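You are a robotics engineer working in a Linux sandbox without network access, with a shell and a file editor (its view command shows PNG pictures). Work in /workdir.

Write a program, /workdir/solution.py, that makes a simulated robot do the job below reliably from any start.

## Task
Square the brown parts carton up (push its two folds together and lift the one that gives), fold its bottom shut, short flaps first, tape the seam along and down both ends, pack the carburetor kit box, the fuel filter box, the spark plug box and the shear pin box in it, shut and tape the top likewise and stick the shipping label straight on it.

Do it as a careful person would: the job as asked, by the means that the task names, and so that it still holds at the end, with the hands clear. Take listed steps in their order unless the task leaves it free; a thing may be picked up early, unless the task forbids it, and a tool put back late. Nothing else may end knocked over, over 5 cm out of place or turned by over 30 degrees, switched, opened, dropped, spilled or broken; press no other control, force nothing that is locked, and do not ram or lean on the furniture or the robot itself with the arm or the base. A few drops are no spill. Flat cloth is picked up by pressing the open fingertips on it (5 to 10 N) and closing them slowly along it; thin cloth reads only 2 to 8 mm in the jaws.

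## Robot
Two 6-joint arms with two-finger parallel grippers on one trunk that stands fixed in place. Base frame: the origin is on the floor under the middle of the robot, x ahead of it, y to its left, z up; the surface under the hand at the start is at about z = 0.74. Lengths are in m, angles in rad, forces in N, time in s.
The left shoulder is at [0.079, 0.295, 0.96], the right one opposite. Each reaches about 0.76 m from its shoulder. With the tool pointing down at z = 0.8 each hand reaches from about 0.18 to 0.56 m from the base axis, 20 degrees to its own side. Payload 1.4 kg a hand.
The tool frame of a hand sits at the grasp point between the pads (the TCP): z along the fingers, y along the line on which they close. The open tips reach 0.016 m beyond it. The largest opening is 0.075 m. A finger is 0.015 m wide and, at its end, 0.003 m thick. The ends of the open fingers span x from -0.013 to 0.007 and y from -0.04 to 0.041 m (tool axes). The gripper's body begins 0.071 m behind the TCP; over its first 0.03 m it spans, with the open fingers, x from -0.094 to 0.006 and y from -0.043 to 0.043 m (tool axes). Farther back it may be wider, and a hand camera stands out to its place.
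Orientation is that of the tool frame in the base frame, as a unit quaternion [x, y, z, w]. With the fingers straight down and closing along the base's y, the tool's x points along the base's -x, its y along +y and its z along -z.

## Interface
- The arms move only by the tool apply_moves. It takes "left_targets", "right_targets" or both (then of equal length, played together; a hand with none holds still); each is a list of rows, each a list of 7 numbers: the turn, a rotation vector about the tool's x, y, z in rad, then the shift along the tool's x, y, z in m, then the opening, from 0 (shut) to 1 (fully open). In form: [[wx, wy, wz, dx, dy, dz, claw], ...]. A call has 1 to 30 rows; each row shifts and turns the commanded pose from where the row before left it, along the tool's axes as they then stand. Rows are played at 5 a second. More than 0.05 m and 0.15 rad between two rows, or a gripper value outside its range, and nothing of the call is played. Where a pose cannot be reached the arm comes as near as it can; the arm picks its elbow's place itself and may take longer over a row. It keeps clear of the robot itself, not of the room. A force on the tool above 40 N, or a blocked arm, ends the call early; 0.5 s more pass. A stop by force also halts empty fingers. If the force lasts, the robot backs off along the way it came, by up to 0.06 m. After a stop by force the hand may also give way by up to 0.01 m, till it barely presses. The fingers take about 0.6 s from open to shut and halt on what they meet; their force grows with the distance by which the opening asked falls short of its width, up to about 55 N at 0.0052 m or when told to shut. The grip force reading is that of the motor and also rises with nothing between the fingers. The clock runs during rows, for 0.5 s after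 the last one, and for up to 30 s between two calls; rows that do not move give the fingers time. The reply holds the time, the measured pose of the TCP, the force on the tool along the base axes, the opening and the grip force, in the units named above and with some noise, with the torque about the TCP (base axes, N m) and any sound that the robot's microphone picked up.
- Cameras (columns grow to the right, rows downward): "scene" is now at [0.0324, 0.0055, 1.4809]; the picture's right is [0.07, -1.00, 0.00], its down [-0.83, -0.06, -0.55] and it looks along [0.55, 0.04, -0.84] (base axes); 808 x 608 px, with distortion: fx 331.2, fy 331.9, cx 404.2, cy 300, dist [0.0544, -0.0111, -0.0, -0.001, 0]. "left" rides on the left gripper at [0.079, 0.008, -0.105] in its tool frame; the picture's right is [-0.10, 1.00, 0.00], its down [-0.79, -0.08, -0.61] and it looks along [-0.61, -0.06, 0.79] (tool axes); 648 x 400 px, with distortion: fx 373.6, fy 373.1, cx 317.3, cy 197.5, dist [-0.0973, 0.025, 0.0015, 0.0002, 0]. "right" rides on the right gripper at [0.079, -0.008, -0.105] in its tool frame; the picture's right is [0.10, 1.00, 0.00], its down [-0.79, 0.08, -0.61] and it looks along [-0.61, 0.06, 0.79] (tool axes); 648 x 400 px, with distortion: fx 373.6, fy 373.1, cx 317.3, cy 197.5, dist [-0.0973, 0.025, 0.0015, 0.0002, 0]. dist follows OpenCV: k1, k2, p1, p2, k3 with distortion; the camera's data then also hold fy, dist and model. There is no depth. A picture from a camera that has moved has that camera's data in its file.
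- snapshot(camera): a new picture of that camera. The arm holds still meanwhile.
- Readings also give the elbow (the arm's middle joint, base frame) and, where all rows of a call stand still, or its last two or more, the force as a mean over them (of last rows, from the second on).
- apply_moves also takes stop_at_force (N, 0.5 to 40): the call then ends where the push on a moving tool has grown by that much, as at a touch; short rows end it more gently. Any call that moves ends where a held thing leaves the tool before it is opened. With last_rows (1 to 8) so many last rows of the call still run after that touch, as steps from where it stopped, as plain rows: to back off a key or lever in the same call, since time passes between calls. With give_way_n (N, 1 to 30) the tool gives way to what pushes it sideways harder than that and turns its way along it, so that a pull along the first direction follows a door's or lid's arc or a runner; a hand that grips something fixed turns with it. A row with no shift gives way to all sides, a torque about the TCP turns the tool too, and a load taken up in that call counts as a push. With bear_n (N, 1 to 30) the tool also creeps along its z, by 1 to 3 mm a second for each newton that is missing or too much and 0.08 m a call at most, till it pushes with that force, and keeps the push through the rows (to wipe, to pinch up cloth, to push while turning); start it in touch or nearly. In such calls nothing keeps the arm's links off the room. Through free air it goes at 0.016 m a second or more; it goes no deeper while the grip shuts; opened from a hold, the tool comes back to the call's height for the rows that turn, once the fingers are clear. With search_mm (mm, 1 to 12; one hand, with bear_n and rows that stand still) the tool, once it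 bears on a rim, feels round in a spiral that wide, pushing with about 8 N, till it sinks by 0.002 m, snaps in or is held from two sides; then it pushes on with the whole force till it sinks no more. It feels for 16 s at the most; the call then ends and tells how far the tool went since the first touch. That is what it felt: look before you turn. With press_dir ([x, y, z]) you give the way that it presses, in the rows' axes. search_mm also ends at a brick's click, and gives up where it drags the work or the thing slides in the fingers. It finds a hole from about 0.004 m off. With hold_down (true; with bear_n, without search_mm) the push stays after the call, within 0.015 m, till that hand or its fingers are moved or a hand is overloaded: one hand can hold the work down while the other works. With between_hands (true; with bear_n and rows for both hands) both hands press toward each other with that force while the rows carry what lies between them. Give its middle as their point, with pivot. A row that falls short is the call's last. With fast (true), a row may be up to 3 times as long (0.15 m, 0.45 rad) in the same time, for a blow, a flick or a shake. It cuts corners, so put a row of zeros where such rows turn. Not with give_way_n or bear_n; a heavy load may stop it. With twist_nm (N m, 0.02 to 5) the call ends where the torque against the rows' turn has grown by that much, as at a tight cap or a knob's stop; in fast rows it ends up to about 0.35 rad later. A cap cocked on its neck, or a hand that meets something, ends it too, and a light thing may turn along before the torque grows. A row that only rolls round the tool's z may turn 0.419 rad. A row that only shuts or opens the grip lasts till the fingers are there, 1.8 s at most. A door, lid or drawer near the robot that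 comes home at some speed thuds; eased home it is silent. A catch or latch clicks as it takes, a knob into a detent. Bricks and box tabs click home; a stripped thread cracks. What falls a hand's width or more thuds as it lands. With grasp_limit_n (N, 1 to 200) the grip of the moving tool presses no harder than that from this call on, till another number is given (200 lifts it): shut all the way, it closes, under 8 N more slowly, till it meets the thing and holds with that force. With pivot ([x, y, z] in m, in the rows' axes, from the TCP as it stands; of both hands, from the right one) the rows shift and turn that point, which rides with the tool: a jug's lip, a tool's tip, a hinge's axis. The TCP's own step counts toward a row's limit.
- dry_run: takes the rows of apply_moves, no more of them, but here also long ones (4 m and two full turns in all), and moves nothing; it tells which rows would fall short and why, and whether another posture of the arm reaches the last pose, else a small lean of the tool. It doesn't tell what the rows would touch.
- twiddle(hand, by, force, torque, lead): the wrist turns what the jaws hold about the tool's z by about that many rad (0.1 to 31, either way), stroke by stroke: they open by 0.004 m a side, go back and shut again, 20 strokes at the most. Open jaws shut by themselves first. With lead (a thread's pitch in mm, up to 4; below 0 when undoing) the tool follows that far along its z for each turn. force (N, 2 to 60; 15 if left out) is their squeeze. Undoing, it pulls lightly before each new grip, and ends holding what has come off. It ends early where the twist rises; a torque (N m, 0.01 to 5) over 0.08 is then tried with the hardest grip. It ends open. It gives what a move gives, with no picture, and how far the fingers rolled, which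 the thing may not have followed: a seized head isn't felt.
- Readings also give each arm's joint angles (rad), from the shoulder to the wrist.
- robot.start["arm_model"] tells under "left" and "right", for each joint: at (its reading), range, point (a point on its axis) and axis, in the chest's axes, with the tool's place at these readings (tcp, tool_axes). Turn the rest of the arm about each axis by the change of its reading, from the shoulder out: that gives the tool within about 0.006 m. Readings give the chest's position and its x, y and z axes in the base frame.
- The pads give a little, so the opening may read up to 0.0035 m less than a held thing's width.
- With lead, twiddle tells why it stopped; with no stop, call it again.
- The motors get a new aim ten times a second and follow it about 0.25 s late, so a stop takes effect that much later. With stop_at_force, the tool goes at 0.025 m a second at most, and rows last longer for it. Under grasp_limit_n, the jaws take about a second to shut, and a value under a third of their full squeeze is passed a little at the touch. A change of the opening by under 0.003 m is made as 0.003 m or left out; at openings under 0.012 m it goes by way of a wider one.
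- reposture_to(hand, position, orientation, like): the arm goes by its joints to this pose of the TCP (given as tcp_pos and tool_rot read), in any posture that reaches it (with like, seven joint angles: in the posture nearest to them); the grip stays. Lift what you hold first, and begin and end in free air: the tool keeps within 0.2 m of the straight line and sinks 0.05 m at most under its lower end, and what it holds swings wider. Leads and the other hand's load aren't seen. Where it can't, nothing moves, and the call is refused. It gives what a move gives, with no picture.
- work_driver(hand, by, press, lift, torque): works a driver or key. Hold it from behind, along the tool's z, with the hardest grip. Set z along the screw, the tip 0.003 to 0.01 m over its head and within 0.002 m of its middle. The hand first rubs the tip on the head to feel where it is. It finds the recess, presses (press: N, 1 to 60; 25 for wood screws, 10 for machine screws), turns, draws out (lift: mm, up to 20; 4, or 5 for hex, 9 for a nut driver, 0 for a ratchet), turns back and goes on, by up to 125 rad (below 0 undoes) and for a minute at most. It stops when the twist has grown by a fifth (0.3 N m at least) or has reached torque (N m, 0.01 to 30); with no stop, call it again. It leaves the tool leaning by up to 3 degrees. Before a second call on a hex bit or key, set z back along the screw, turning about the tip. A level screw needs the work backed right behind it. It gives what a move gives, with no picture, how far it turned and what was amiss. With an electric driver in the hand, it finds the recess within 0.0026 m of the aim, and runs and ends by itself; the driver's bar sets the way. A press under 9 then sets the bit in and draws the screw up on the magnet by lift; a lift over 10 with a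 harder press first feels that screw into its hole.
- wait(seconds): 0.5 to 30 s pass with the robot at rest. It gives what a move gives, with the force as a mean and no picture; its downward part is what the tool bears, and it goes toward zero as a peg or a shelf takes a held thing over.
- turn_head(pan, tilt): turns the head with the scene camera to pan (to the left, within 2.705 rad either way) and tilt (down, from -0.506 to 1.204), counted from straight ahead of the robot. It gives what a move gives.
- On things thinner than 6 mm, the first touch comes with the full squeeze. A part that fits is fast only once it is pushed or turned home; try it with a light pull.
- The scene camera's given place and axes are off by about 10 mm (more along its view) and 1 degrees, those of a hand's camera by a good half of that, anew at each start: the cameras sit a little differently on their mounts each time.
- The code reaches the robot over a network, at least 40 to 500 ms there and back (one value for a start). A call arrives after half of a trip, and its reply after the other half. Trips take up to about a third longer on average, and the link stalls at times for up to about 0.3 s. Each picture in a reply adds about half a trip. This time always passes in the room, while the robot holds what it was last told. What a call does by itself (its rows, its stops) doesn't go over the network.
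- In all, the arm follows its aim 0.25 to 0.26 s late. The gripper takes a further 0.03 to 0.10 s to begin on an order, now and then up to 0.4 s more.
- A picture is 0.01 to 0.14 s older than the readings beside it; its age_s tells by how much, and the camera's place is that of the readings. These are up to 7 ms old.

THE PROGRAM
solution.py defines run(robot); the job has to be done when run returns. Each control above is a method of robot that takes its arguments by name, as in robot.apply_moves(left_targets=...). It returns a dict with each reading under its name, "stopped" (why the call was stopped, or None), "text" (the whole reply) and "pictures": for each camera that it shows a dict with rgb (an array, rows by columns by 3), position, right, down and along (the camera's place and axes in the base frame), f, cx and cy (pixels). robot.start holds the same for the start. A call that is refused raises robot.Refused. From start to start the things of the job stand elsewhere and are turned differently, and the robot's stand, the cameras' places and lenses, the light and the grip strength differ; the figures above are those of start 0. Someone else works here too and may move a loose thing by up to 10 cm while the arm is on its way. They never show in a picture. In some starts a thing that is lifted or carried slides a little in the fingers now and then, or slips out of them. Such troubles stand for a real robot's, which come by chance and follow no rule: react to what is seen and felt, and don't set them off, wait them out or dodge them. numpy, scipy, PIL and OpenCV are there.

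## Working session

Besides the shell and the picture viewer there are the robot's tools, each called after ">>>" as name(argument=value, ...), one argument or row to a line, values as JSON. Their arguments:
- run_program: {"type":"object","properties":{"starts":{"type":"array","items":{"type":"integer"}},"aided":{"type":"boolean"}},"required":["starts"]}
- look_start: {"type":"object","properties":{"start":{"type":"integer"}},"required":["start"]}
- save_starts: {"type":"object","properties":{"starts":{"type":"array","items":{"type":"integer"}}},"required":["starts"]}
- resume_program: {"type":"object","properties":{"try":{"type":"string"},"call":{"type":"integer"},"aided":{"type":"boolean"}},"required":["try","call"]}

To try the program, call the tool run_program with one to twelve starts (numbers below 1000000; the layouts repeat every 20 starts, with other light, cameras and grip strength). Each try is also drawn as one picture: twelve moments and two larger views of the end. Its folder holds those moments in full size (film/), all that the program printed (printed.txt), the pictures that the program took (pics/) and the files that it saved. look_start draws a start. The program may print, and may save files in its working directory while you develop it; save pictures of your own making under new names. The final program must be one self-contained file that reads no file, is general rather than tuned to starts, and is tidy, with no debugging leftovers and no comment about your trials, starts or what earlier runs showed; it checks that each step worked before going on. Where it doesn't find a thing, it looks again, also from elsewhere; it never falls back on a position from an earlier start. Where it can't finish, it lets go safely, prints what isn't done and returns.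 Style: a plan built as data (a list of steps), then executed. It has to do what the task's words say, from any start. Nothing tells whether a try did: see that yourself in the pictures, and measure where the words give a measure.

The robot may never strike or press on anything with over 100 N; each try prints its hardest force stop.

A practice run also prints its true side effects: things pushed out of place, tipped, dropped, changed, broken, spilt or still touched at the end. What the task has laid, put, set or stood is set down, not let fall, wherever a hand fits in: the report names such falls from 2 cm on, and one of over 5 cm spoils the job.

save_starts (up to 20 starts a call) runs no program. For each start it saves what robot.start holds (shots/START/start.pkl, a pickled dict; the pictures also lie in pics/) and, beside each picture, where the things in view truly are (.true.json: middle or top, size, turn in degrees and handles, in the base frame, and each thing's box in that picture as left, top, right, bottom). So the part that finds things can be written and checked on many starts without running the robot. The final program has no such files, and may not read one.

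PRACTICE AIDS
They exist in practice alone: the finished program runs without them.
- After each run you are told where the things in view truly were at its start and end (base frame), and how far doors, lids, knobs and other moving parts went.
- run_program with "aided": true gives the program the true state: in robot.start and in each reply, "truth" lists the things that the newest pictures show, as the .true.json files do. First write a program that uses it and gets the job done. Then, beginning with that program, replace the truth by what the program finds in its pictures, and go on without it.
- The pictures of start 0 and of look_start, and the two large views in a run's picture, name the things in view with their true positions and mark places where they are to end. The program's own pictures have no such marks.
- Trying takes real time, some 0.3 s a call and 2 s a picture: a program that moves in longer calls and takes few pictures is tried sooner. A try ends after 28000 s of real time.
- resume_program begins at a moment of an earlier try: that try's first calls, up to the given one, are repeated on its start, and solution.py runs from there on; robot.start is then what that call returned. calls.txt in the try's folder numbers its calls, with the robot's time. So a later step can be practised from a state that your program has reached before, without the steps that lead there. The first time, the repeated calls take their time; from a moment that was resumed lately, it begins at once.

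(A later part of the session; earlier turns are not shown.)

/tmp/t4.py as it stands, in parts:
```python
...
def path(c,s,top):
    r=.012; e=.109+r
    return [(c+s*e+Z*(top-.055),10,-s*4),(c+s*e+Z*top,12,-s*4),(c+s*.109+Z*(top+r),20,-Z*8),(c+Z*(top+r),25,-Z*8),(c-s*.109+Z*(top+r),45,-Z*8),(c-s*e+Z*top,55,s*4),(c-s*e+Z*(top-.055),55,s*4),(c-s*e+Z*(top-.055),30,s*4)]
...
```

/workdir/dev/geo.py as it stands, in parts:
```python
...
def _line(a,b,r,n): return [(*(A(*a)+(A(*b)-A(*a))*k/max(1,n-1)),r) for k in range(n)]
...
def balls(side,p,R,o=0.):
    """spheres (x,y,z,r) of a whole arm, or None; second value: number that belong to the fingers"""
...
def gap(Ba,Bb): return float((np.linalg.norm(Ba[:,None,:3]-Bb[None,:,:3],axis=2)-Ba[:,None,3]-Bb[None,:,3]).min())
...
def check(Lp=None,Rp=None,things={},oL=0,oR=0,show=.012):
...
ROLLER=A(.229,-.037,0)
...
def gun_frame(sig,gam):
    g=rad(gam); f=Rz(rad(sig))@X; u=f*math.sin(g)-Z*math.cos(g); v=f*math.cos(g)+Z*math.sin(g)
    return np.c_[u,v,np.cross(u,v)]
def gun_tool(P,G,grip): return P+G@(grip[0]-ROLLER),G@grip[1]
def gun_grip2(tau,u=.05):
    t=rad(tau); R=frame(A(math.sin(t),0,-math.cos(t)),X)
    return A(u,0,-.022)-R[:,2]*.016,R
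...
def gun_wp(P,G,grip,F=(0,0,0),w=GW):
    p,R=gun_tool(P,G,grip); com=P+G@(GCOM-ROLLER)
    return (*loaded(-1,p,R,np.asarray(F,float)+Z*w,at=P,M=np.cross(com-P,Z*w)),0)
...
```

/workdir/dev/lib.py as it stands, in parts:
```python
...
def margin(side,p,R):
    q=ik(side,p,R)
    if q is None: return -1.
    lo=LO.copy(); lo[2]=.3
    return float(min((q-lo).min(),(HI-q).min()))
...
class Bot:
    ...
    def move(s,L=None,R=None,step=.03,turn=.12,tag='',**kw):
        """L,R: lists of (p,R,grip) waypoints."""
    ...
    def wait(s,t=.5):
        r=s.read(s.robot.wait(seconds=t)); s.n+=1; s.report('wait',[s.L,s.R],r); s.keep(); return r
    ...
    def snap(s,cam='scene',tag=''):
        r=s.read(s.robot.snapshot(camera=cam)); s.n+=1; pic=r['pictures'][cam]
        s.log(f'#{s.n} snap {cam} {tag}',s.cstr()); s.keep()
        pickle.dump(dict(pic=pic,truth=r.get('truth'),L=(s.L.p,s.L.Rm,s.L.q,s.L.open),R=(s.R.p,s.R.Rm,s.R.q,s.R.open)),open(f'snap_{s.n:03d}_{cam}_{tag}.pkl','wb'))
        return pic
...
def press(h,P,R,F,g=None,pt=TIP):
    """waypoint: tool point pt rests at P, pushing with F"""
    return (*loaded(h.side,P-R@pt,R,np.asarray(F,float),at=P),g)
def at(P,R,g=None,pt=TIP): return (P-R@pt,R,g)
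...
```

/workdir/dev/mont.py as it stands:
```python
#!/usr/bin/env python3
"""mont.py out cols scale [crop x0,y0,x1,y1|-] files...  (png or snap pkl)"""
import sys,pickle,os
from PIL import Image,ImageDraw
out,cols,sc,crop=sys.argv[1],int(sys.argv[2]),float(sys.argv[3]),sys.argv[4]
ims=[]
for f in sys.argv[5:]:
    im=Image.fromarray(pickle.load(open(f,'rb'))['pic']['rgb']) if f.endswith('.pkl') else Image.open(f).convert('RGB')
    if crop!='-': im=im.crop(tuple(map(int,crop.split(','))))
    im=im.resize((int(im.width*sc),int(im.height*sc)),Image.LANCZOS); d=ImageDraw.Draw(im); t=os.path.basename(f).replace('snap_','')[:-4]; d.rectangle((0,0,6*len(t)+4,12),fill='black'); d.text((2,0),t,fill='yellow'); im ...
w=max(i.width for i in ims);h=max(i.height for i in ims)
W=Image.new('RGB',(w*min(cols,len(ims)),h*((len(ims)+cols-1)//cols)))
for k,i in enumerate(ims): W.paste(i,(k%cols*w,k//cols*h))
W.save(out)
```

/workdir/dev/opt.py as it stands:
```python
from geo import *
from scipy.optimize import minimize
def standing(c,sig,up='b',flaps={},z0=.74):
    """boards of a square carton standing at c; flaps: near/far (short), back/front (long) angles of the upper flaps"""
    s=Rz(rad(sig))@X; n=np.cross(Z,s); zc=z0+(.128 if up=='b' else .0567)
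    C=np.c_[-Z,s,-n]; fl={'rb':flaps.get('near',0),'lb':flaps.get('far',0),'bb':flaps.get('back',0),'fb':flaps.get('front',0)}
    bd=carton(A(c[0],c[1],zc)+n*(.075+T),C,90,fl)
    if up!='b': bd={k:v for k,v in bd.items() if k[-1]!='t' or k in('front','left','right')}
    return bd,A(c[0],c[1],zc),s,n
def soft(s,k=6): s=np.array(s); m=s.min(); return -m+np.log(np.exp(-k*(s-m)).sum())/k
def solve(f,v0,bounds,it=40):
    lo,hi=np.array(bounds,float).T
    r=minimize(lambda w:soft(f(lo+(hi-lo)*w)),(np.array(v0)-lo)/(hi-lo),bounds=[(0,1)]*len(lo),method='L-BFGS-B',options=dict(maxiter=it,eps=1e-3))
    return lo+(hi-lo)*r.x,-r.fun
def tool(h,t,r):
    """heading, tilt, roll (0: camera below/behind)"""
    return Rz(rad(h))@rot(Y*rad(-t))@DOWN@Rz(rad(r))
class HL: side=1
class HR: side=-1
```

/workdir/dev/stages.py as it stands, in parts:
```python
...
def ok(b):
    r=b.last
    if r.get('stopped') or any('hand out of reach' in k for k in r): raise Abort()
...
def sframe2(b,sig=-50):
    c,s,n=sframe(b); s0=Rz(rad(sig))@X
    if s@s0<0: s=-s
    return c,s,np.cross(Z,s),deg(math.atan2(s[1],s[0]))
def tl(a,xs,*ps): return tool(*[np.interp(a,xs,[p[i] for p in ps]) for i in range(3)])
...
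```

```bash
cd /workdir; dev/see 0 3 0.6; cut -c1-170 $(dev/last)/log.txt
```

```text
resumed /workdir/runs/039_start8/state.pkl 66.3 66.3 0.001
#1  L 298,79,989 e1,-1,1 F-4,4,-3 o74 R 508,-144,982 e2,-3,-3 F10,0,3 o0   | C[463,22,869]y135t90 bbf-16 lw87 rw87
#2 arc L 328,48,993 e-4,3,1 F-4,3,-2 o74 R 483,-118,982 e9,-7,-3 F3,-1,0 o0   | C[467,19,869]y135t90 bbf-16 lbf3.8 lw88 rbf6.5 rw88
    felt [ 5. -3.] [61. 52.] [4, 4] [0. 0.]
#3 fold L 337,39,988 e-15,14,-2 F-5,4,0 o74 R 474,-108,981 e20,-14,-4 F1,-3,-2 o0   | C[462,24,869]y136t90 bbf-16 lbf13 lw90 rbf19 rw90
    felt [19. 12.] [59. 52.] [4, 4] [-0.6  0.3]
#4 fold L 335,40,973 e-20,18,-5 F2,-1,5 o74 R 469,-105,981 e25,-18,4 F0,-4,-1 o0   | C[462,23,869]y135t90 bbf-16 lbf18 lw90 rbf21 rw90
    felt [21. 19.] [44. 54.] [4, 4] [-0.9  0.5]
#5 fold L 338,36,974 e-23,22,-8 F2,-1,5 o74 R 466,-101,978 e25,-17,4 F-1,-5,-2 o0   | C[466,20,869]y136t90 bbf-16 lbf29 lw90 rbf21 rw90
    felt [28. 25.] [47. 53.] [5, 4] [0.2 0.6]
#6 fold L 341,34,970 e-25,23,-10 F-1,2,5 o74 R 465,-98,976 e28,-18,7 F-1,-5,-1 o0   | C[467,19,869]y136t90 bbf-16 lbf33 lw90 rbf26 rw90
    felt [34. 28.] [46. 52.] [5, 4] [1.  0.9]
#7 fold L 344,30,969 e-26,23,-11 F-2,3,6 o74 R 462,-96,974 e31,-19,8 F4,-6,1 o0   | C[467,19,869]y136t90 bbf-16 lbf38 lw90 rbf33 rw90
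    felt [40. 33.] [48. 52.] [5, 5] [1.9 1.2]
#8 fold L 345,30,968 e-26,25,-13 F-4,4,3 o74 R 460,-94,971 e31,-19,8 F-2,-6,-1 o0   | C[467,19,869]y136t90 bbf-16 lbf44 lw90 rbf35 rw90
    felt [41. 38.] [48. 52.] [5, 5] [2.5 1.5]
#9 fold L 345,30,968 e-26,24,-13 F-4,4,3 o74 R 459,-93,971 e31,-18,8 F4,-5,2 o0   | C[467,19,869]y136t90 bbf-16 lbf45 lw90 rbf35 rw90
    felt [41. 39.] [48. 52.] [5, 5] [2.5 1.8]
#10 fold L 345,30,968 e-26,24,-13 F-4,3,4 o74 R 455,-89,969 e32,-17,7 F-4,-5,-1 o0   | C[467,19,869]y136t90 bbf-16 lbf51 lw90 rbf35 rw90
    felt [41. 45.] [48. 54.] [5, 6] [2.5 2.1]
#11 fold L 345,30,968 e-26,24,-13 F-4,4,3 o74 R 455,-89,968 e32,-16,8 F0,-4,0 o0   | C[467,19,869]y136t90 bbf-16 lbf51 lw90 rbf35 rw90
    felt [41. 45.] [48. 54.] [5, 6] [2.5 2.2]
#12 fold L 345,30,968 e-26,24,-13 F-3,4,2 o74 R 455,-89,968 e32,-17,8 F1,-5,1 o0   | C[467,19,869]y136t90 bbf-16 lbf51 lw90 rbf35 rw90
    felt [41. 46.] [48. 54.] [5, 6] [2.5 2.3]
#13 fold L 346,29,969 e-25,23,-12 F-3,4,2 o74 R 455,-89,968 e32,-17,7 F1,-5,1 o0   | C[468,18,869]y136t90 bbf-16 lbf53 lw90 rbf34 rw90
    felt [42. 46.] [50. 54.] [5, 6] [2.5 2.4]
    felt [42. 46.] [50. 54.] [5, 5] [0. 0.]
#14 fold L 353,22,965 e-8,8,6 F-4,4,4 o74 R 450,-85,957 e19,-7,12 F-4,-5,1 o0   | C[473,13,869]y136t90 bbf-16 lbf69 lw90 rbf44 rw90
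    felt [53. 60.] [56. 52.] [5, 5] [0.5 0.1]
#15 fold L 355,18,960 e-4,2,15 F-1,3,7 o74 R 448,-83,944 e16,-6,13 F1,-2,2 o0   | C[473,13,869]y136t90 bbf-16 lbf81 lw90 rbf56 rw90
    felt [60. 74.] [57. 50.] [5, 5] [0.4 0.4]
#16 fold L 356,18,958 e-1,-1,23 F-2,3,10 o74 R 446,-81,931 e12,-3,14 F-5,-3,1 o0   | C[472,12,869]y136t90 bbf-16 lbf94 lw90 rbf60 rw90
    felt [62. 90.] [56. 51.] [5, 5] [0.3 0.9]
#17 fold L 357,13,955 e2,-8,27 F-2,3,9 o74 R 444,-80,926 e8,0,12 F5,0,4 o0   | C[477,6,869]y137t90 bbf-16 lbf98 lw87 rbf66 rw87
    felt [66. 95.] [59. 54.] [6, 5] [0.2 1.3]
#18 fold L 357,13,954 e6,-12,34 F-2,4,9 o74 R 437,-80,916 e0,2,7 F5,1,2 o0   | C[477,6,869]y137t90 bbf-16 lbf104 lw87 rbf69 rw87
    felt [ 67. 104.] [59. 61.] [6, 5] [-0.2  1.4]
#19 fold L 361,10,951 e14,-19,37 F-4,4,8 o74 R 437,-83,913 e-5,2,5 F6,2,4 o0   | C[481,3,869]y137t90 bbf-16 lbf104 lw87 rbf78 rw87
    felt [ 72. 108.] [62. 60.] [7, 5] [-0.6  0.8]
#20 fold L 361,9,947 e20,-26,42 F-2,2,10 o74 R 438,-84,908 e-7,4,4 F2,1,1 o0   | C[481,3,869]y137t90 bbf-16 lbf107 lw87 rbf86 rw87
    felt [ 74. 113.] [62. 60.] [7, 5] [-1.3  0.4]
#21 fold L 362,7,937 e29,-35,41 F0,-1,6 o74 R 441,-84,904 e-8,7,2 F-1,0,1 o0   | C[482,5,869]y137t90 bbf-16 lbf111 lw87 rbf110 rw87
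    felt [ 85. 118.] [62. 60.] [8, 5] [-2.  -0.1]
#22 fold L 358,11,919 e35,-41,37 F2,-1,4 o74 R 444,-86,895 e-11,9,0 F5,3,1 o0   | C[482,5,869]y137t90 bbf-16 lbf119 lw87 rbf145 rw87
    felt [103. 127.] [57. 61.] [8, 5] [-2.5 -0.6]
#23 fold L 356,12,917 e45,-52,52 F3,-3,10 o74 R 450,-94,882 e-17,11,-4 F4,4,0 o0   | C[481,5,870]y137t90 bbf-16 lbf133 lw87 rbf147 rw87
    felt [105. 143.] [56. 63.] [8, 5] [-2.5 -1.2]
#24 fold L 352,17,913 e48,-53,54 F4,-4,11 o74 R 458,-93,886 e-16,14,-4 F-2,3,-1 o0   | C[479,11,874]y138t90 bbf-16 lbf142 lw86 rbf151 rw86
    felt [111. 145.] [51. 56.] [9, 5] [-2.5 -1.9]
#25 fold L 353,16,912 e52,-57,57 F3,-4,14 o74 R 458,-93,886 e-17,14,-4 F-3,3,-2 o0   | C[479,11,874]y138t90 bbf-16 lbf142 lw86 rbf150 rw86
    felt [111. 146.] [52. 56.] [9, 5] [-2.1 -2. ]
#26 fold L 353,17,911 e56,-62,60 F4,-4,13 o74 R 461,-92,888 e-15,16,-2 F-4,2,-1 o0   | C[479,12,874]y139t90 bbf-16 lbf142 lw86 rbf150 rw86
    felt [112. 145.] [52. 53.] [10, 5] [-1.8 -2.1]
#27 fold L 352,15,910 e56,-63,59 F2,-2,12 o74 R 461,-93,890 e-13,14,0 F-7,1,-1 o0   | C[478,12,874]y139t90 bbf-16 lbf142 lw86 rbf150 rw86
#28 snap scene  C[478,12,874]y139t90 bbf-16 lbf142 lw86 rbf150 rw86
#29  L 332,45,1038 e3,-3,-4 F0,0,-2 o74 R 464,-101,1034 e-2,2,-6 F6,1,0 o0   | C[452,33,869]y134t90 bbf-16 lbf95 lw87 rbf97 rw87
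#30 snap scene  C[452,33,869]y134t90 bbf-16 lbf95 lw87 rbf97 rw87
#31  L 464,85,973 e4,-1,-3 F7,0,2 o0 R 372,-42,976 e2,-1,0 F5,4,2 o75   | C[452,33,869]y134t90 bbf-16 lbf95 lw87 rbf97 rw87
#32 snap right  C[452,33,869]y134t90 bbf-16 lbf95 lw87 rbf97 rw87
#33 hold R 351,-60,898 e13,9,15 F-2,-2,2 o75   | C[441,24,876]y133t93 bbf-19 btf2.2 lbf129 lw87 rbf105 rw87
#34 snap right  C[441,24,876]y133t93 bbf-19 btf2.2 lbf129 lw87 rbf106 rw87
#35 arc L 433,58,978 e4,-1,-1 F5,1,1 o0   | C[441,24,876]y133t93 bbf-19 btf2.2 lbf129 lw87 rbf106 rw87
#36 arc L 405,40,970 e11,0,6 F5,0,2 o0   | C[428,17,887]y134t97 bbf-19 btf4.5 lbf132 lw88 rbf108 rw88
#37 snap scene  C[428,17,887]y134t97 bbf-19 btf4.4 lbf132 lw88 rbf108 rw88
#38 arc L 403,38,964 e12,0,8 F5,2,2 o0   | C[426,16,888]y134t98 bbf-19 btf4.8 lbf132 lw89 rbf108 rw89
#39  R 304,-102,1017 e14,16,39 F-3,0,9 o0   | C[415,14,869]y139t90 fbf1.9 lbf87 lw87 rbf88 rw87
#40 snap scene  C[415,14,869]y139t90 fbf1.9 lbf87 lw87 rbf88 rw87
#41 arc L 401,39,958 e16,5,6 F7,2,3 o0 R 356,-59,985 e-7,-8,0 F-6,-4,2 o0   | C[418,18,869]y144t90 bbf56 fbf2.8 ftf1.7 lbf86 lw88 rbf88 rw88
#42 arc L 399,38,947 e15,3,10 F0,3,2 o0 R 362,-52,957 e1,3,15 F-2,0,5 o0   | C[417,17,869]y144t90 bbf79 btf1.6 fbf2.0 lbf89 lw88 rbf89 rw88
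#43 arc L 402,39,918 e8,-2,13 F1,1,3 o0 R 366,-48,940 e17,19,40 F-4,-1,10 o0   | C[420,21,869]y144t90 bbf90 btf-2.2 ftf4.2 lbf90 lw88 rbf90 rw88
#44 snap scene  C[420,21,869]y144t90 bbf90 btf-2.2 ftf4.2 lbf90 lw88 rbf90 rw88
```

```bash
cd /workdir; cat >> dev/stages.py <<'E'
KV=A(150,150,300)
def servo(b,goals,cap=11,gain=1.,its=1,tol=.004,tag='servo',step=.012):
    """goals: {hand:(P,R)}; each hand's push h.push is carried from call to call"""
    for it in range(its):
        job={h.name[0].upper():[press(h,P,R,h.push,h.grip)] for h,(P,R) in goals.items()}
        b.move(**job,step=step,tag=tag); ok(b); worst=0
        for h,(P,R) in goals.items():
            e=P-tip(h); worst=max(worst,np.linalg.norm(e)); F=h.push+gain*KV*e
            h.push=F*min(1,cap/max(1e-6,np.linalg.norm(F)))
        b.log('    felt',*[(h.name[0],((P-tip(h))*1e3).round(),h.push.round(1)) for h,(P,R) in goals.items()])
        if worst<tol: break
E
cat > solution.py <<'E'
import sys; sys.path.insert(0,'/workdir/dev')
from stages import *
def run(robot):
    b=Bot(robot); L,R=b.L,b.R
    try:
        b.wait(20)
        c,s,n,sg=sframe2(b)
        fL=lambda a:tl(a,[0,90],(-94,56,-7),(-94,44,-42)); fR=lambda a:tl(a,[0,90],(43,43,-3),(78,40,-50))
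        b.move(L=[at(tip(L)+n*.03,fL(0)),at(tip(L)+n*.04+Z*.07,fL(0))],R=[at(tip(R)+Z*.02,fR(90)),at(tip(R)+Z*.08-n*.02,fR(90))],step=.015); ok(b); b.snap('scene')
        c,s,n,sg=sframe2(b)
        HL=c+n*.079+Z*.053-s*.02; HR=c-n*.079+Z*.053+s*.0
        e=lambda d,a,r:r*(Z*math.cos(rad(a))+d*math.sin(rad(a)))
        b.move(L=[at(HL+n*.02+Z*.055,fL(0))],R=[at(HR+e(n,50,.055),fR(90))],step=.015)
        L.push=A(0,0,0); R.push=A(0,0,-7)
        servo(b,{R:(HR+e(n,90,.052),fR(90))})
        L.push=-n*5
        for a in (10,25,40,55,70,85,90):
            if a>30: L.push=rot(s*rad(15))@L.push
            servo(b,{L:(HL+e(-n,a,.057),fL(a))},its=2,tol=.008)
        b.snap('scene')
    except Abort: b.snap('scene')
E
```

```text
(no output)
```

>>> resume_program(
  try="041_start8",
  call=89,
  aided=true,
)

```text
start 8: the program ran to its end; ended at 164 s after 17 calls; force stops 0; side effects: parcel back bottom is still touched; parcel front bottom is still touched; picture: runs/042_start8/film.png
truly, at the start (base frame, m): brown parts carton middle [0.43, 0.015, 0.742], turned -90.0 degrees; carburetor kit box middle [0.516, 0.378, 0.757], turned -5.0 degrees; brown parts carton inside top [0.383, 0.015, 0.818], turned -90.0 degrees; fuel filter box middle [0.53, 0.284, 0.761], turned -42.0 degrees; spark plug box middle [0.313, 0.286, 0.753], turned 172.0 degrees; shear pin box middle [0.327, 0.404, 0.755], turned -26.0 degrees; shipping label middle [0.6, -0.305, 0.815], turned -90.0 degrees; brown parts carton back bottom flap middle [0.339, -0.135, 0.751], turned to 0.0 degrees (shut 90.0, open 0.0); brown parts carton front bottom flap middle [0.339, 0.015, 0.742], turned to 0.0 degrees (shut 90.0, open 0.0); brown parts carton left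 bottom flap middle [0.343, 0.045, 0.748], turned to 0.0 degrees (shut 90.0, open 0.0); brown parts carton back wall middle [0.43, -0.135, 0.751], turned to 178.0 degrees (shut 90.0, open 0.0); brown parts carton left wall middle [0.43, 0.045, 0.748], turned to 2.0 degrees (shut 90.0, open 0.0); brown parts carton left top flap middle [0.517, 0.045, 0.748], turned to 0.0 degrees (shut 90.0, open 0.0); brown parts carton back top flap middle [0.521, -0.135, 0.751], turned to 0.0 degrees (shut 90.0, open 0.0); brown parts carton front top flap middle [0.521, 0.015, 0.742], turned to 0.0 degrees (shut 90.0, open 0.0)
truly, at the end (base frame, m): brown parts carton middle [0.417, 0.015, 0.869], turned 144.0 degrees; carburetor kit box middle [0.516, 0.378, 0.757], turned -5.0 degrees; brown parts carton inside top [0.371, -0.047, 0.916], turned 144.0 degrees; fuel filter box middle [0.53, 0.284, 0.761], turned -42.0 degrees; spark plug box middle [0.313, 0.286, 0.753], turned 172.0 degrees; shear pin box middle [0.327, 0.404, 0.755], turned -26.0 degrees; shipping label middle [0.6, -0.305, 0.815], turned -90.0 degrees; brown parts carton back bottom flap middle [0.343, -0.074, 0.922], turned to 90.3 degrees (shut 90.0, open 0.0); brown parts carton front bottom flap middle [0.394, -0.016, 0.922], turned to 90.3 degrees (shut 90.0, open 0.0); brown parts carton left bottom flap middle [0.425, -0.084, 0.918], turned to 90.1 degrees (shut 90.0, open 0.0); brown parts carton right bottom flap middle [0.312, -0.006, 0.918], turned to 90.1 degrees (shut 90.0, open 0.0); brown parts carton back wall middle [0.321, -0.105, 0.869], turned to 92.6 degrees (shut 90.0, open 0.0); brown parts carton right wall middle [0.282, 0.018, 0.869], turned to 87.4 degrees (shut 90.0, open 0.0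); brown parts carton left wall middle [0.455, -0.108, 0.869], turned to 87.4 degrees (shut 90.0, open 0.0); brown parts carton back top flap middle [0.323, -0.103, 0.778], turned to 4.3 degrees (shut 90.0, open 0.0); brown parts carton right top flap middle [0.283, 0.018, 0.781], turned to 0.8 degrees (shut 90.0, open 0.0)
truly, parts that move: brown parts carton back bottom flap turns from 90 (shut) to 0 (open) degrees: 0 at the start, -18.9 to 90.3 on the way, 90.3 at the end; brown parts carton front bottom flap turns from 90 (shut) to 0 (open) degrees: 0 at the start, 0 to 90.3 on the way, 90.3 at the end; brown parts carton left bottom flap turns from 90 (shut) to 0 (open) degrees: 0 at the start, 0 to 142.3 on the way, 90.1 at the end; brown parts carton back wall turns from 90 (shut) to 0 (open) degrees: 178 at the start, 89.5 to 178 on the way, 92.6 at the end; brown parts carton left wall turns from 90 (shut) to 0 (open) degrees: 2 at the start, 2 to 90.5 on the way, 87.4 at the end; brown parts carton left top flap turns from 90 (shut) to 0 (open) degrees: 0 at the start, -1.1 to 0 on the way, -1 at the end; brown parts carton back top flap turns from 90 (shut) to 0 (open) degrees: 0 at the start, -2.2 to 4.9 on the way, 4.3 at the end; brown parts carton front top flap turns from 90 (shut) to 0 (open) degrees: 0 at the start, -2.3 to 4.2 on the way, -1.7 at the end
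```

```bash
cd /workdir; dev/see 0 3 0.7; cut -c1-170 $(dev/last)/log.txt
```

```text
resumed /workdir/runs/041_start8/state.pkl 126.1 126.2 0.0004
#1 wait L 402,40,917 e7,-1,11 F0,2,2 o0 R 366,-49,940 e17,19,40 F-4,-2,11 o0   | C[420,21,869]y144t90 bbf90 btf-2.2 ftf4.2 lbf90 lw88 rbf90 rw88
#2  L 426,72,977 e1,-3,-7 F-1,-2,-3 o0 R 352,-63,1014 e-1,2,-6 F-1,2,-3 o0   | C[420,21,869]y144t90 bbf53 ftf2.0 lbf87 lw87 rbf90 rw87
#3 snap scene  C[420,21,869]y144t90 bbf53 ftf2.0 lbf87 lw87 rbf90 rw87
#4  L 419,64,984 e4,-2,-2 F4,-1,1 o0 R 351,-77,972 e2,2,2 F2,2,2 o0   | C[420,20,869]y144t90 bbf55 ftf2.0 lbf87 lw87 rbf90 rw87
#5 servo R 352,-72,940 e21,19,38 F-3,-2,9 o0   | C[420,20,869]y144t90 bbf90 ftf2.4 lbf90 lw87 rbf90 rw87
    felt ('r', array([ 3.,  1., -6.]), array([ 0.4,  0.1, -8.7]))
#6 servo L 397,37,991 e19,9,-2 F8,3,2 o0   | C[420,20,869]y144t90 bbf90 fbf9.8 ftf2.3 lbf90 lw87 rbf90 rw87
    felt ('l', array([ 1.,  5., -4.]), array([-2.7, -3.3, -1.2]))
#7 servo L 394,31,987 e24,11,5 F10,4,4 o0   | C[419,19,869]y144t90 bbf90 fbf13 lbf90 lw87 rbf90 rw87
    felt ('l', array([-5., -2., -4.]), array([-3.5, -3.6, -2.3]))
#8 servo L 392,28,981 e33,13,17 F-2,8,2 o0   | C[418,17,869]y144t90 bbf90 btf2.8 fbf14 lbf90 lw87 rbf90 rw87
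    felt ('l', array([-11., -10.,  -5.]), array([-4.7, -4.4, -5. ]))
#9 servo L 389,25,979 e41,11,19 F5,7,8 o0   | C[417,16,869]y144t90 bbf90 btf3.7 fbf19 lbf90 lw87 rbf90 rw87
    felt ('l', array([-8., -6., -3.]), array([-5.8, -5.3, -6. ]))
#10 servo L 384,18,973 e45,5,36 F2,8,10 o0   | C[416,15,869]y144t90 bbf90 btf4.7 fbf30 ftf-2.1 lbf90 lw87 rbf90 rw87
    felt ('l', array([-8., -8., -8.]), array([-5.1, -4.3, -8.7]))
#11 servo L 382,17,971 e46,3,36 F0,8,9 o0   | C[416,15,869]y144t90 bbf90 btf4.9 fbf35 ftf-2.3 lbf90 lw87 rbf90 rw87
    felt ('l', array([-6., -6., -6.]), array([-5. , -4.4, -8.7]))
#12 servo L 376,8,957 e37,-11,43 F1,4,11 o0   | C[416,15,869]y144t90 bbf90 btf4.9 fbf72 ftf-2.2 lbf90 lw87 rbf90 rw87
    felt ('l', array([-5., -3., -5.]), array([ -3.7,  -2.5, -10. ]))
#13 servo L 377,7,948 e32,-19,53 F1,4,13 o0   | C[416,15,869]y144t90 bbf90 btf4.4 fbf90 ftf-1.8 lbf90 lw87 rbf90 rw87
    felt ('l', array([-7., -5., -9.]), array([ -2.5,  -0.9, -10.7]))
#14 servo L 377,6,948 e34,-17,51 F1,5,13 o0   | C[416,15,869]y144t90 bbf90 btf4.4 fbf90 ftf-1.8 lbf90 lw87 rbf90 rw87
    felt ('l', array([-7., -5., -9.]), array([ -2.8,  -1.3, -10.6]))
#15 servo L 378,7,947 e27,-23,59 F-3,6,14 o0   | C[417,15,869]y144t90 bbf90 btf4.3 fbf90 ftf-1.7 lbf90 lw87 rbf90 rw87
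    felt ('l', array([ -8.,  -6., -13.]), array([ -1.7,   0.1, -10.9]))
#16 servo L 378,7,947 e30,-20,57 F-1,5,15 o0   | C[417,15,869]y144t90 bbf90 btf4.3 fbf90 ftf-1.7 lbf90 lw87 rbf90 rw87
    felt ('l', array([ -8.,  -6., -14.]), array([ -2.1,  -0.6, -10.8]))
#17 snap scene  C[417,15,869]y144t90 bbf90 btf4.3 fbf90 lbf90 lw87 rbf90 rw87
```

View /workdir/pics/a.png

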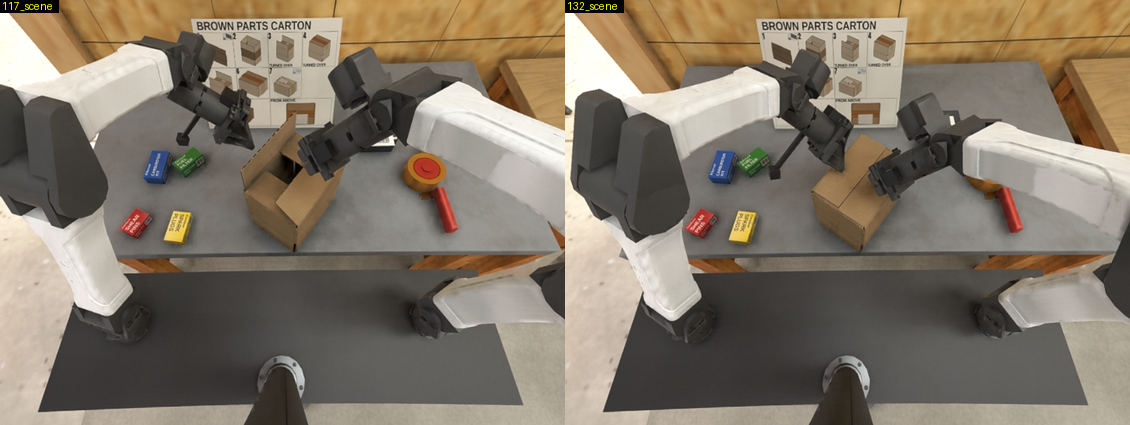

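```bash
cd /workdir
ls runs/028_start8/pics runs/029_start8/pics runs/031_start8/pics; python3 dev/mont.py pics/a.png 3 0.8 - $(ls runs/029_start8/pics/*.png | sort -V | tail -8 | head -6)
```

```text
runs/028_start8/pics:
006_scene.json
006_scene.png
009_scene.json
009_scene.png
011_right.json
011_right.png
015_right.json
015_right.png
024_scene.json
024_scene.png

runs/029_start8/pics:
026_scene.json
026_scene.png
030_right.json
030_right.png
033_right.json
033_right.png
036_scene.json
036_scene.png
042_scene.json
042_scene.png
044_scene.json
044_scene.png
050_scene.json
050_scene.png
057_scene.json
057_scene.png
059_scene.json
059_scene.png

runs/031_start8/pics:
063_scene.json
063_scene.png
067_left.json
067_left.png
071_left.json
071_left.png
076_left.json
076_left.png
079_left.json
079_left.png
```

View /workdir/pics/a.png

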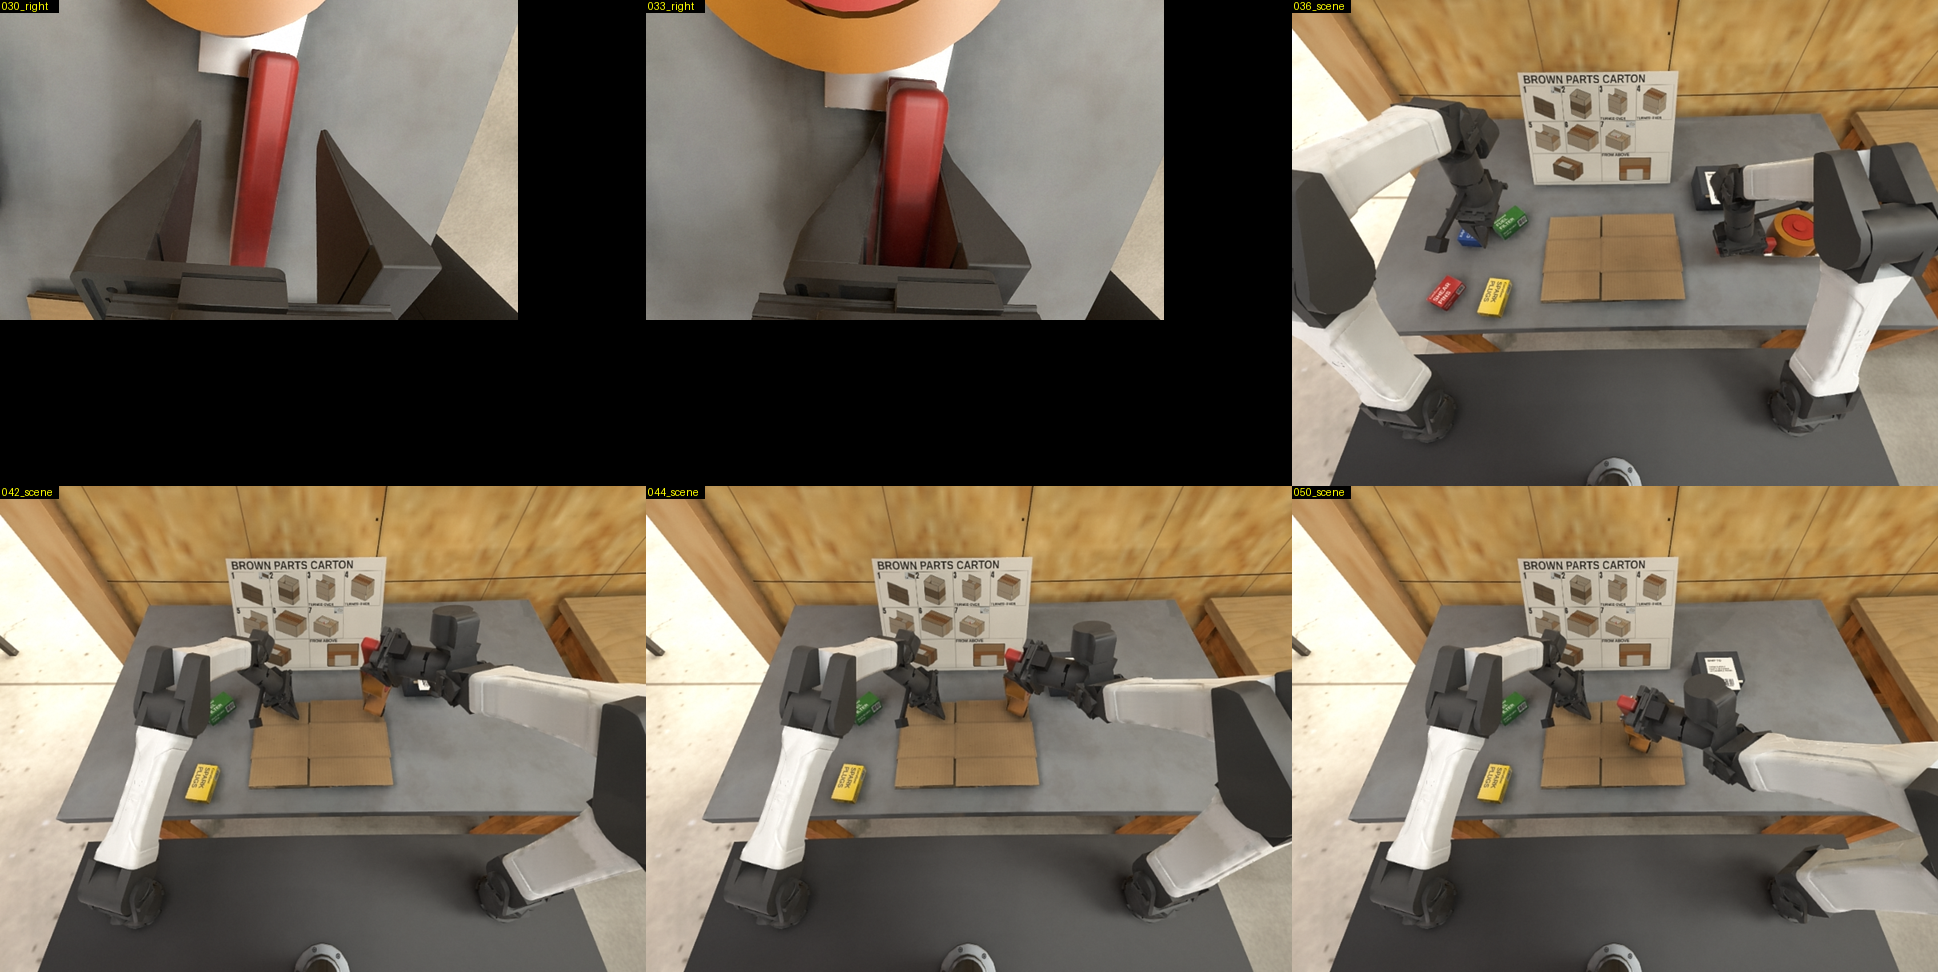

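```bash
cd /workdir; python3 dev/mont.py pics/a.png 2 1.1 - runs/031_start8/pics/067_left.png runs/031_start8/pics/071_left.png runs/031_start8/pics/076_left.png runs/028_start8/pics/011_right.png; cat runs/031_start8/solution.py
```

```text
import sys; sys.path.insert(0,'/workdir/dev')
from geo import *
def run(robot):
    b=Bot(robot); L,R=b.L,b.R
    C,W=cframe(b); g=gun_grip2(20)
    def rep():
        P,G=gun_now(R,g); b.log('    roller',(P*1e3).round(),'u',G[:,0].round(2),'w',G[:,2].round(2))
    f=X; S=W(.02,.03,.036); G=gun_frame(0,25)
    p,Rl=look_pose(1,W(-.02,.03,.02),.22,A(0,-.8,-.6),A(0,0,-1)); b.log(margin(1,p,Rl),p)
    p,Rl,_=at(W(-.02,.15,.08),aim(-85,45,-X))
    b.via(L,[at(tip(L)+Z*.05,L.Rm),(p+Z*.03,Rl,1),(p,Rl,1)])
    P,G0=gun_now(R,g)
    b.via(R,[gun_wp(P+Z*.03,gun_frame(-30,0),g),gun_wp(S+Z*.04,G,g)],tag='up'); rep(); b.snap('left')
    b.via(R,[gun_wp(S,G,g),gun_wp(S,G,g,(0,0,-14))],step=.008,tag='touch'); rep(); b.wait(1); b.snap('left')
    for k in (.03,.06,.09):
        b.via(R,[gun_wp(S-f*k,G,g,A(0,0,-14)-f*2)],step=.01,tag='pull'); rep()
    b.snap('left')
    b.via(R,[gun_wp(S-f*.09+Z*.04,G,g)],step=.01,tag='off'); rep(); b.snap('left')
```

View /workdir/pics/a.png

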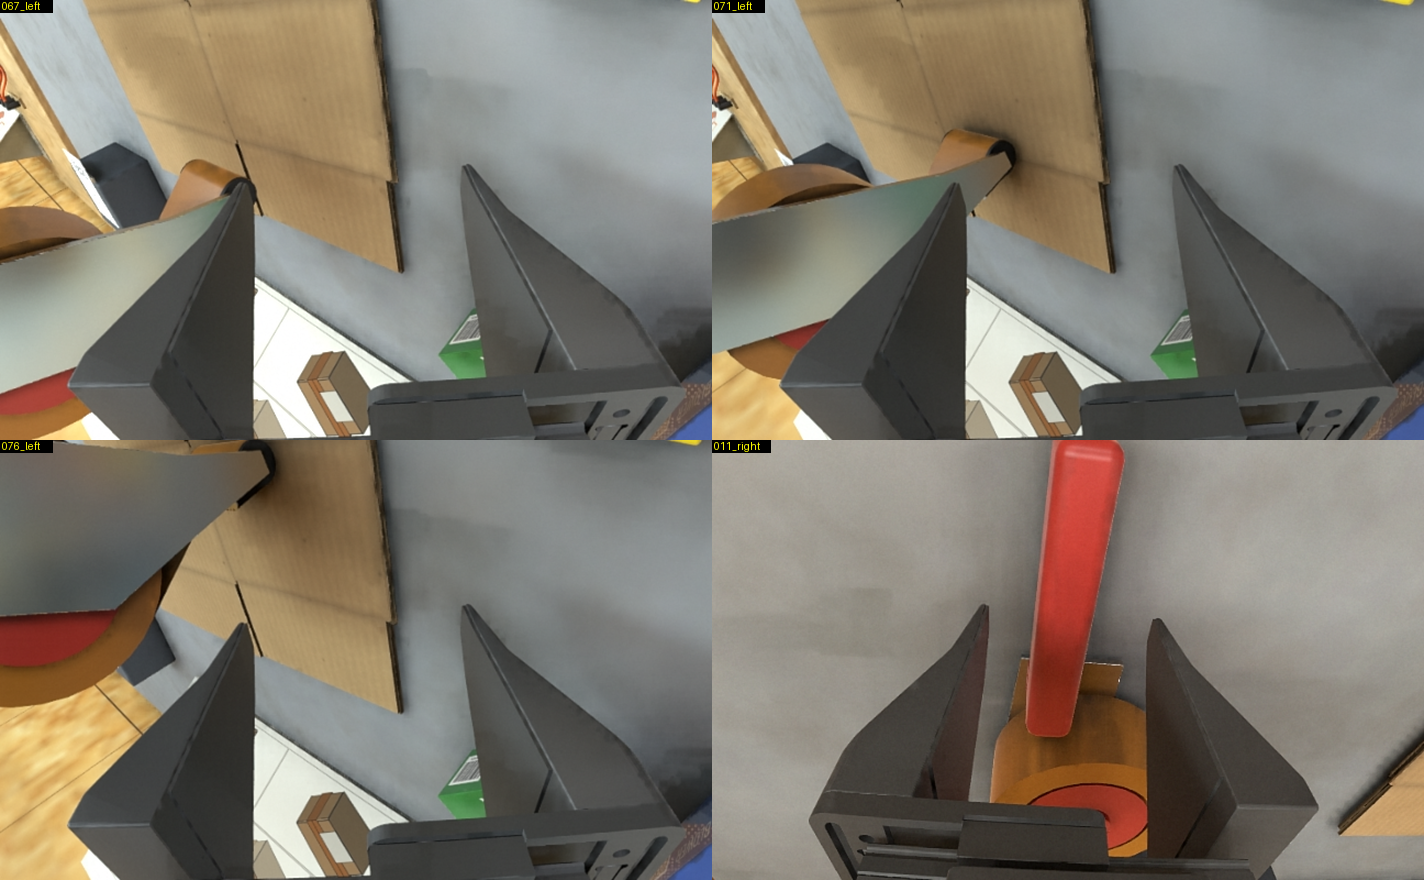

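```bash
cd /workdir; cat >> dev/geo.py <<'E'
def gun_balls(P,G):
    B=_line((-.05,0,0),(.05,0,0),.016,6)+[(.1244+.03*math.cos(a),.024+.03*math.sin(a),0,.028) for a in np.arange(0,6.2,.7)]+_line((.17,-.02,0),(.215,-.025,0),.022,3)
    B=np.array(B); return np.c_[P+(B[:,:3]-ROLLER)@G.T,B[:,3]]
def tcheck(P,G,g,Lp=None,things={},oL=0,F=(0,0,0)):
    Rp=gun_tool(P,G,g); s=check(Lp,Rp,things,oL,.022)+f' ld{margin(-1,*gun_wp(P,G,g,F)[:2]):.2f}'
    if Lp is not None: s+=f' Lgun{gap(balls(1,Lp[0],Lp[1],oL)[0],gun_balls(P,G))*1e3:.0f}'
    return s
E
cat > /tmp/t.py <<'E'
import sys; sys.path.insert(0,'/workdir/dev')
from stages import *
for c0,sg in (((.371,-.047),-36),((.40,-.02),-48)):
  bd,c,s,n=standing(c0,sg,flaps=dict(near=90,far=90,back=90,front=90)); top=c+Z*.057
  for tau in (15,25):
    g=gun_grip2(tau); Lp=at(top-s*.085,tool(sg,42,0)); print(c0,tau)
    for ss,z,gam,F in ((.121,-.05,5,-s*5),(.121,0,10,-s*5),(.10,.012,15,-Z*8),(.04,.012,15,-Z*8),(-.02,.012,10,-Z*8)):
        print('  ',ss,gam,tcheck(top+s*ss+Z*z,gun_frame(sg,gam),g,Lp,bd,.03,F))
    for ss,z,gam,F in ((-.10,.012,35,-Z*8),(-.121,0,55,s*5),(-.121,-.05,55,s*5),(-.13,-.05,30,s*5)):
        print('  ',ss,gam,tcheck(top+s*ss+Z*z,gun_frame(sg,gam),g,at(top+n*.055+s*.05,tool(-70,55,0)),bd,0,F))
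E
python3 /tmp/t.py
```

```text
(0.371, -0.047) 15
   0.121 5 L m0.89 pl100 tb110 fb(f):-3 rb(f):1 bb(f):-3 | R m0.82 pl279 tb110 | LR163 ld0.71 Lgun174
   0.121 10 L m0.89 pl100 tb110 fb(f):-3 rb(f):1 bb(f):-3 | R m0.89 pl302 tb110 | LR169 ld0.78 Lgun162
   0.1 15 L m0.89 pl100 tb110 fb(f):-3 rb(f):1 bb(f):-3 | R m1.02 pl291 tb110 | LR144 ld1.03 Lgun133
   0.04 15 L m0.89 pl100 tb110 fb(f):-3 rb(f):1 bb(f):-3 | R m1.00 pl260 tb110 | LR90 ld0.98 Lgun74
   -0.02 10 L m0.89 pl100 tb110 fb(f):-3 rb(f):1 bb(f):-3 | R m0.98 pl237 tb110 | LR53 ld0.96 Lgun26
   -0.1 35 L m1.01 pl224 tb110 fb(f):-3 lb(f):-0 | R m0.91 pl197 tb110 | LR64 ld0.89 Lgun51
   -0.121 55 L m1.01 pl224 tb110 fb(f):-3 lb(f):-0 | R m0.61 pl161 tb110 | LR74 ld0.50 Lgun55
   -0.121 55 L m1.01 pl224 tb110 fb(f):-3 lb(f):-0 | R m0.61 pl111 tb110 | LR81 ld0.50 Lgun62
   -0.13 30 L m1.01 pl224 tb110 fb(f):-3 lb(f):-0 | R m0.74 pl137 tb110 | LR88 ld0.75 Lgun58
(0.371, -0.047) 25
   0.121 5 L m0.89 pl100 tb110 fb(f):-3 rb(f):1 bb(f):-3 | R m0.92 pl290 tb110 | LR166 ld0.80 Lgun174
   0.121 10 L m0.89 pl100 tb110 fb(f):-3 rb(f):1 bb(f):-3 | R m1.00 pl315 tb110 | LR173 ld0.88 Lgun162
   0.1 15 L m0.89 pl100 tb110 fb(f):-3 rb(f):1 bb(f):-3 | R m1.14 pl305 tb110 | LR142 ld1.09 Lgun133
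   0.04 15 L m0.89 pl100 tb110 fb(f):-3 rb(f):1 bb(f):-3 | R m1.16 pl276 tb110 | LR88 ld1.10 Lgun74
   -0.02 10 L m0.89 pl100 tb110 fb(f):-3 rb(f):1 bb(f):-3 | R m1.14 pl258 tb110 | LR53 ld1.08 Lgun26
   -0.1 35 L m1.01 pl224 tb110 fb(f):-3 lb(f):-0 | R m0.85 pl219 tb110 | LR64 ld0.88 Lgun51
   -0.121 55 L m1.01 pl224 tb110 fb(f):-3 lb(f):-0 | R m0.49 pl177 tb110 | LR57 ld0.36 Lgun55
   -0.121 55 L m1.01 pl224 tb110 fb(f):-3 lb(f):-0 | R m0.49 pl127 tb110 | LR64 ld0.36 Lgun62
   -0.13 30 L m1.01 pl224 tb110 fb(f):-3 lb(f):-0 | R m0.87 pl161 tb110 | LR71 ld0.73 Lgun58
(0.4, -0.02) 15
   0.121 5 L m0.87 pl123 tb110 fb(f):-3 rb(f):1 bb(f):-3 | R m1.01 pl269 tb110 | LR163 ld0.99 Lgun174
   0.121 10 L m0.87 pl123 tb110 fb(f):-3 rb(f):1 bb(f):-3 | R m1.14 pl294 tb110 | LR169 ld1.08 Lgun162
   0.1 15 L m0.87 pl123 tb110 fb(f):-3 rb(f):1 bb(f):-3 | R m1.13 pl287 tb110 | LR144 ld1.11 Lgun133
   0.04 15 L m0.87 pl123 tb110 fb(f):-3 rb(f):1 bb(f):-3 | R m1.09 pl261 tb110 | LR93 ld1.07 Lgun74
   -0.02 10 L m0.87 pl123 tb110 fb(f):-3 rb(f):1 bb(f):-3 | R m1.10 pl242 tb110 | LR57 ld1.07 Lgun26
   -0.1 35 L m0.96 pl253 tb110 fb(f):-3 lb(f):-0 | R m0.80 pl201 tb110 | LR16 ld0.82 Lgun-9
   -0.121 55 L m0.96 pl253 tb110 fb(f):-3 lb(f):-0 | R m0.55 pl161 tb110 | LR-7 ld0.44 Lgun-9
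   -0.121 55 L m0.96 pl253 tb110 fb(f):-3 lb(f):-0 | R m0.55 pl111 tb110 | LR11 ld0.44 Lgun10
   -0.13 30 L m0.96 pl253 tb110 fb(f):-3 lb(f):-0 | R m0.81 pl141 tb110 | LR28 ld0.69 Lgun20
(0.4, -0.02) 25
   0.121 5 L m0.87 pl123 tb110 fb(f):-3 rb(f):1 bb(f):-3 | R m1.17 pl280 tb110 | LR166 ld1.05 Lgun174
   0.121 10 L m0.87 pl123 tb110 fb(f):-3 rb(f):1 bb(f):-3 | R m1.21 pl307 tb110 | LR173 ld1.15 Lgun162
   0.1 15 L m0.87 pl123 tb110 fb(f):-3 rb(f):1 bb(f):-3 | R m1.20 pl301 tb110 | LR145 ld1.13 Lgun133
   0.04 15 L m0.87 pl123 tb110 fb(f):-3 rb(f):1 bb(f):-3 | R m1.20 pl277 tb110 | LR92 ld1.13 Lgun74
   -0.02 10 L m0.87 pl123 tb110 fb(f):-3 rb(f):1 bb(f):-3 | R m1.17 pl262 tb110 | LR56 ld1.11 Lgun26
   -0.1 35 L m0.96 pl253 tb110 fb(f):-3 lb(f):-0 | R m0.74 pl221 tb110 | LR-1 ld0.77 Lgun-9
   -0.121 55 L m0.96 pl253 tb110 fb(f):-3 lb(f):-0 | R m0.44 pl177 tb110 | LR-19 ld0.30 Lgun-9
   -0.121 55 L m0.96 pl253 tb110 fb(f):-3 lb(f):-0 | R m0.44 pl127 tb110 | LR-6 ld0.30 Lgun10
   -0.13 30 L m0.96 pl253 tb110 fb(f):-3 lb(f):-0 | R m0.76 pl162 tb110 | LR12 ld0.61 Lgun20
```

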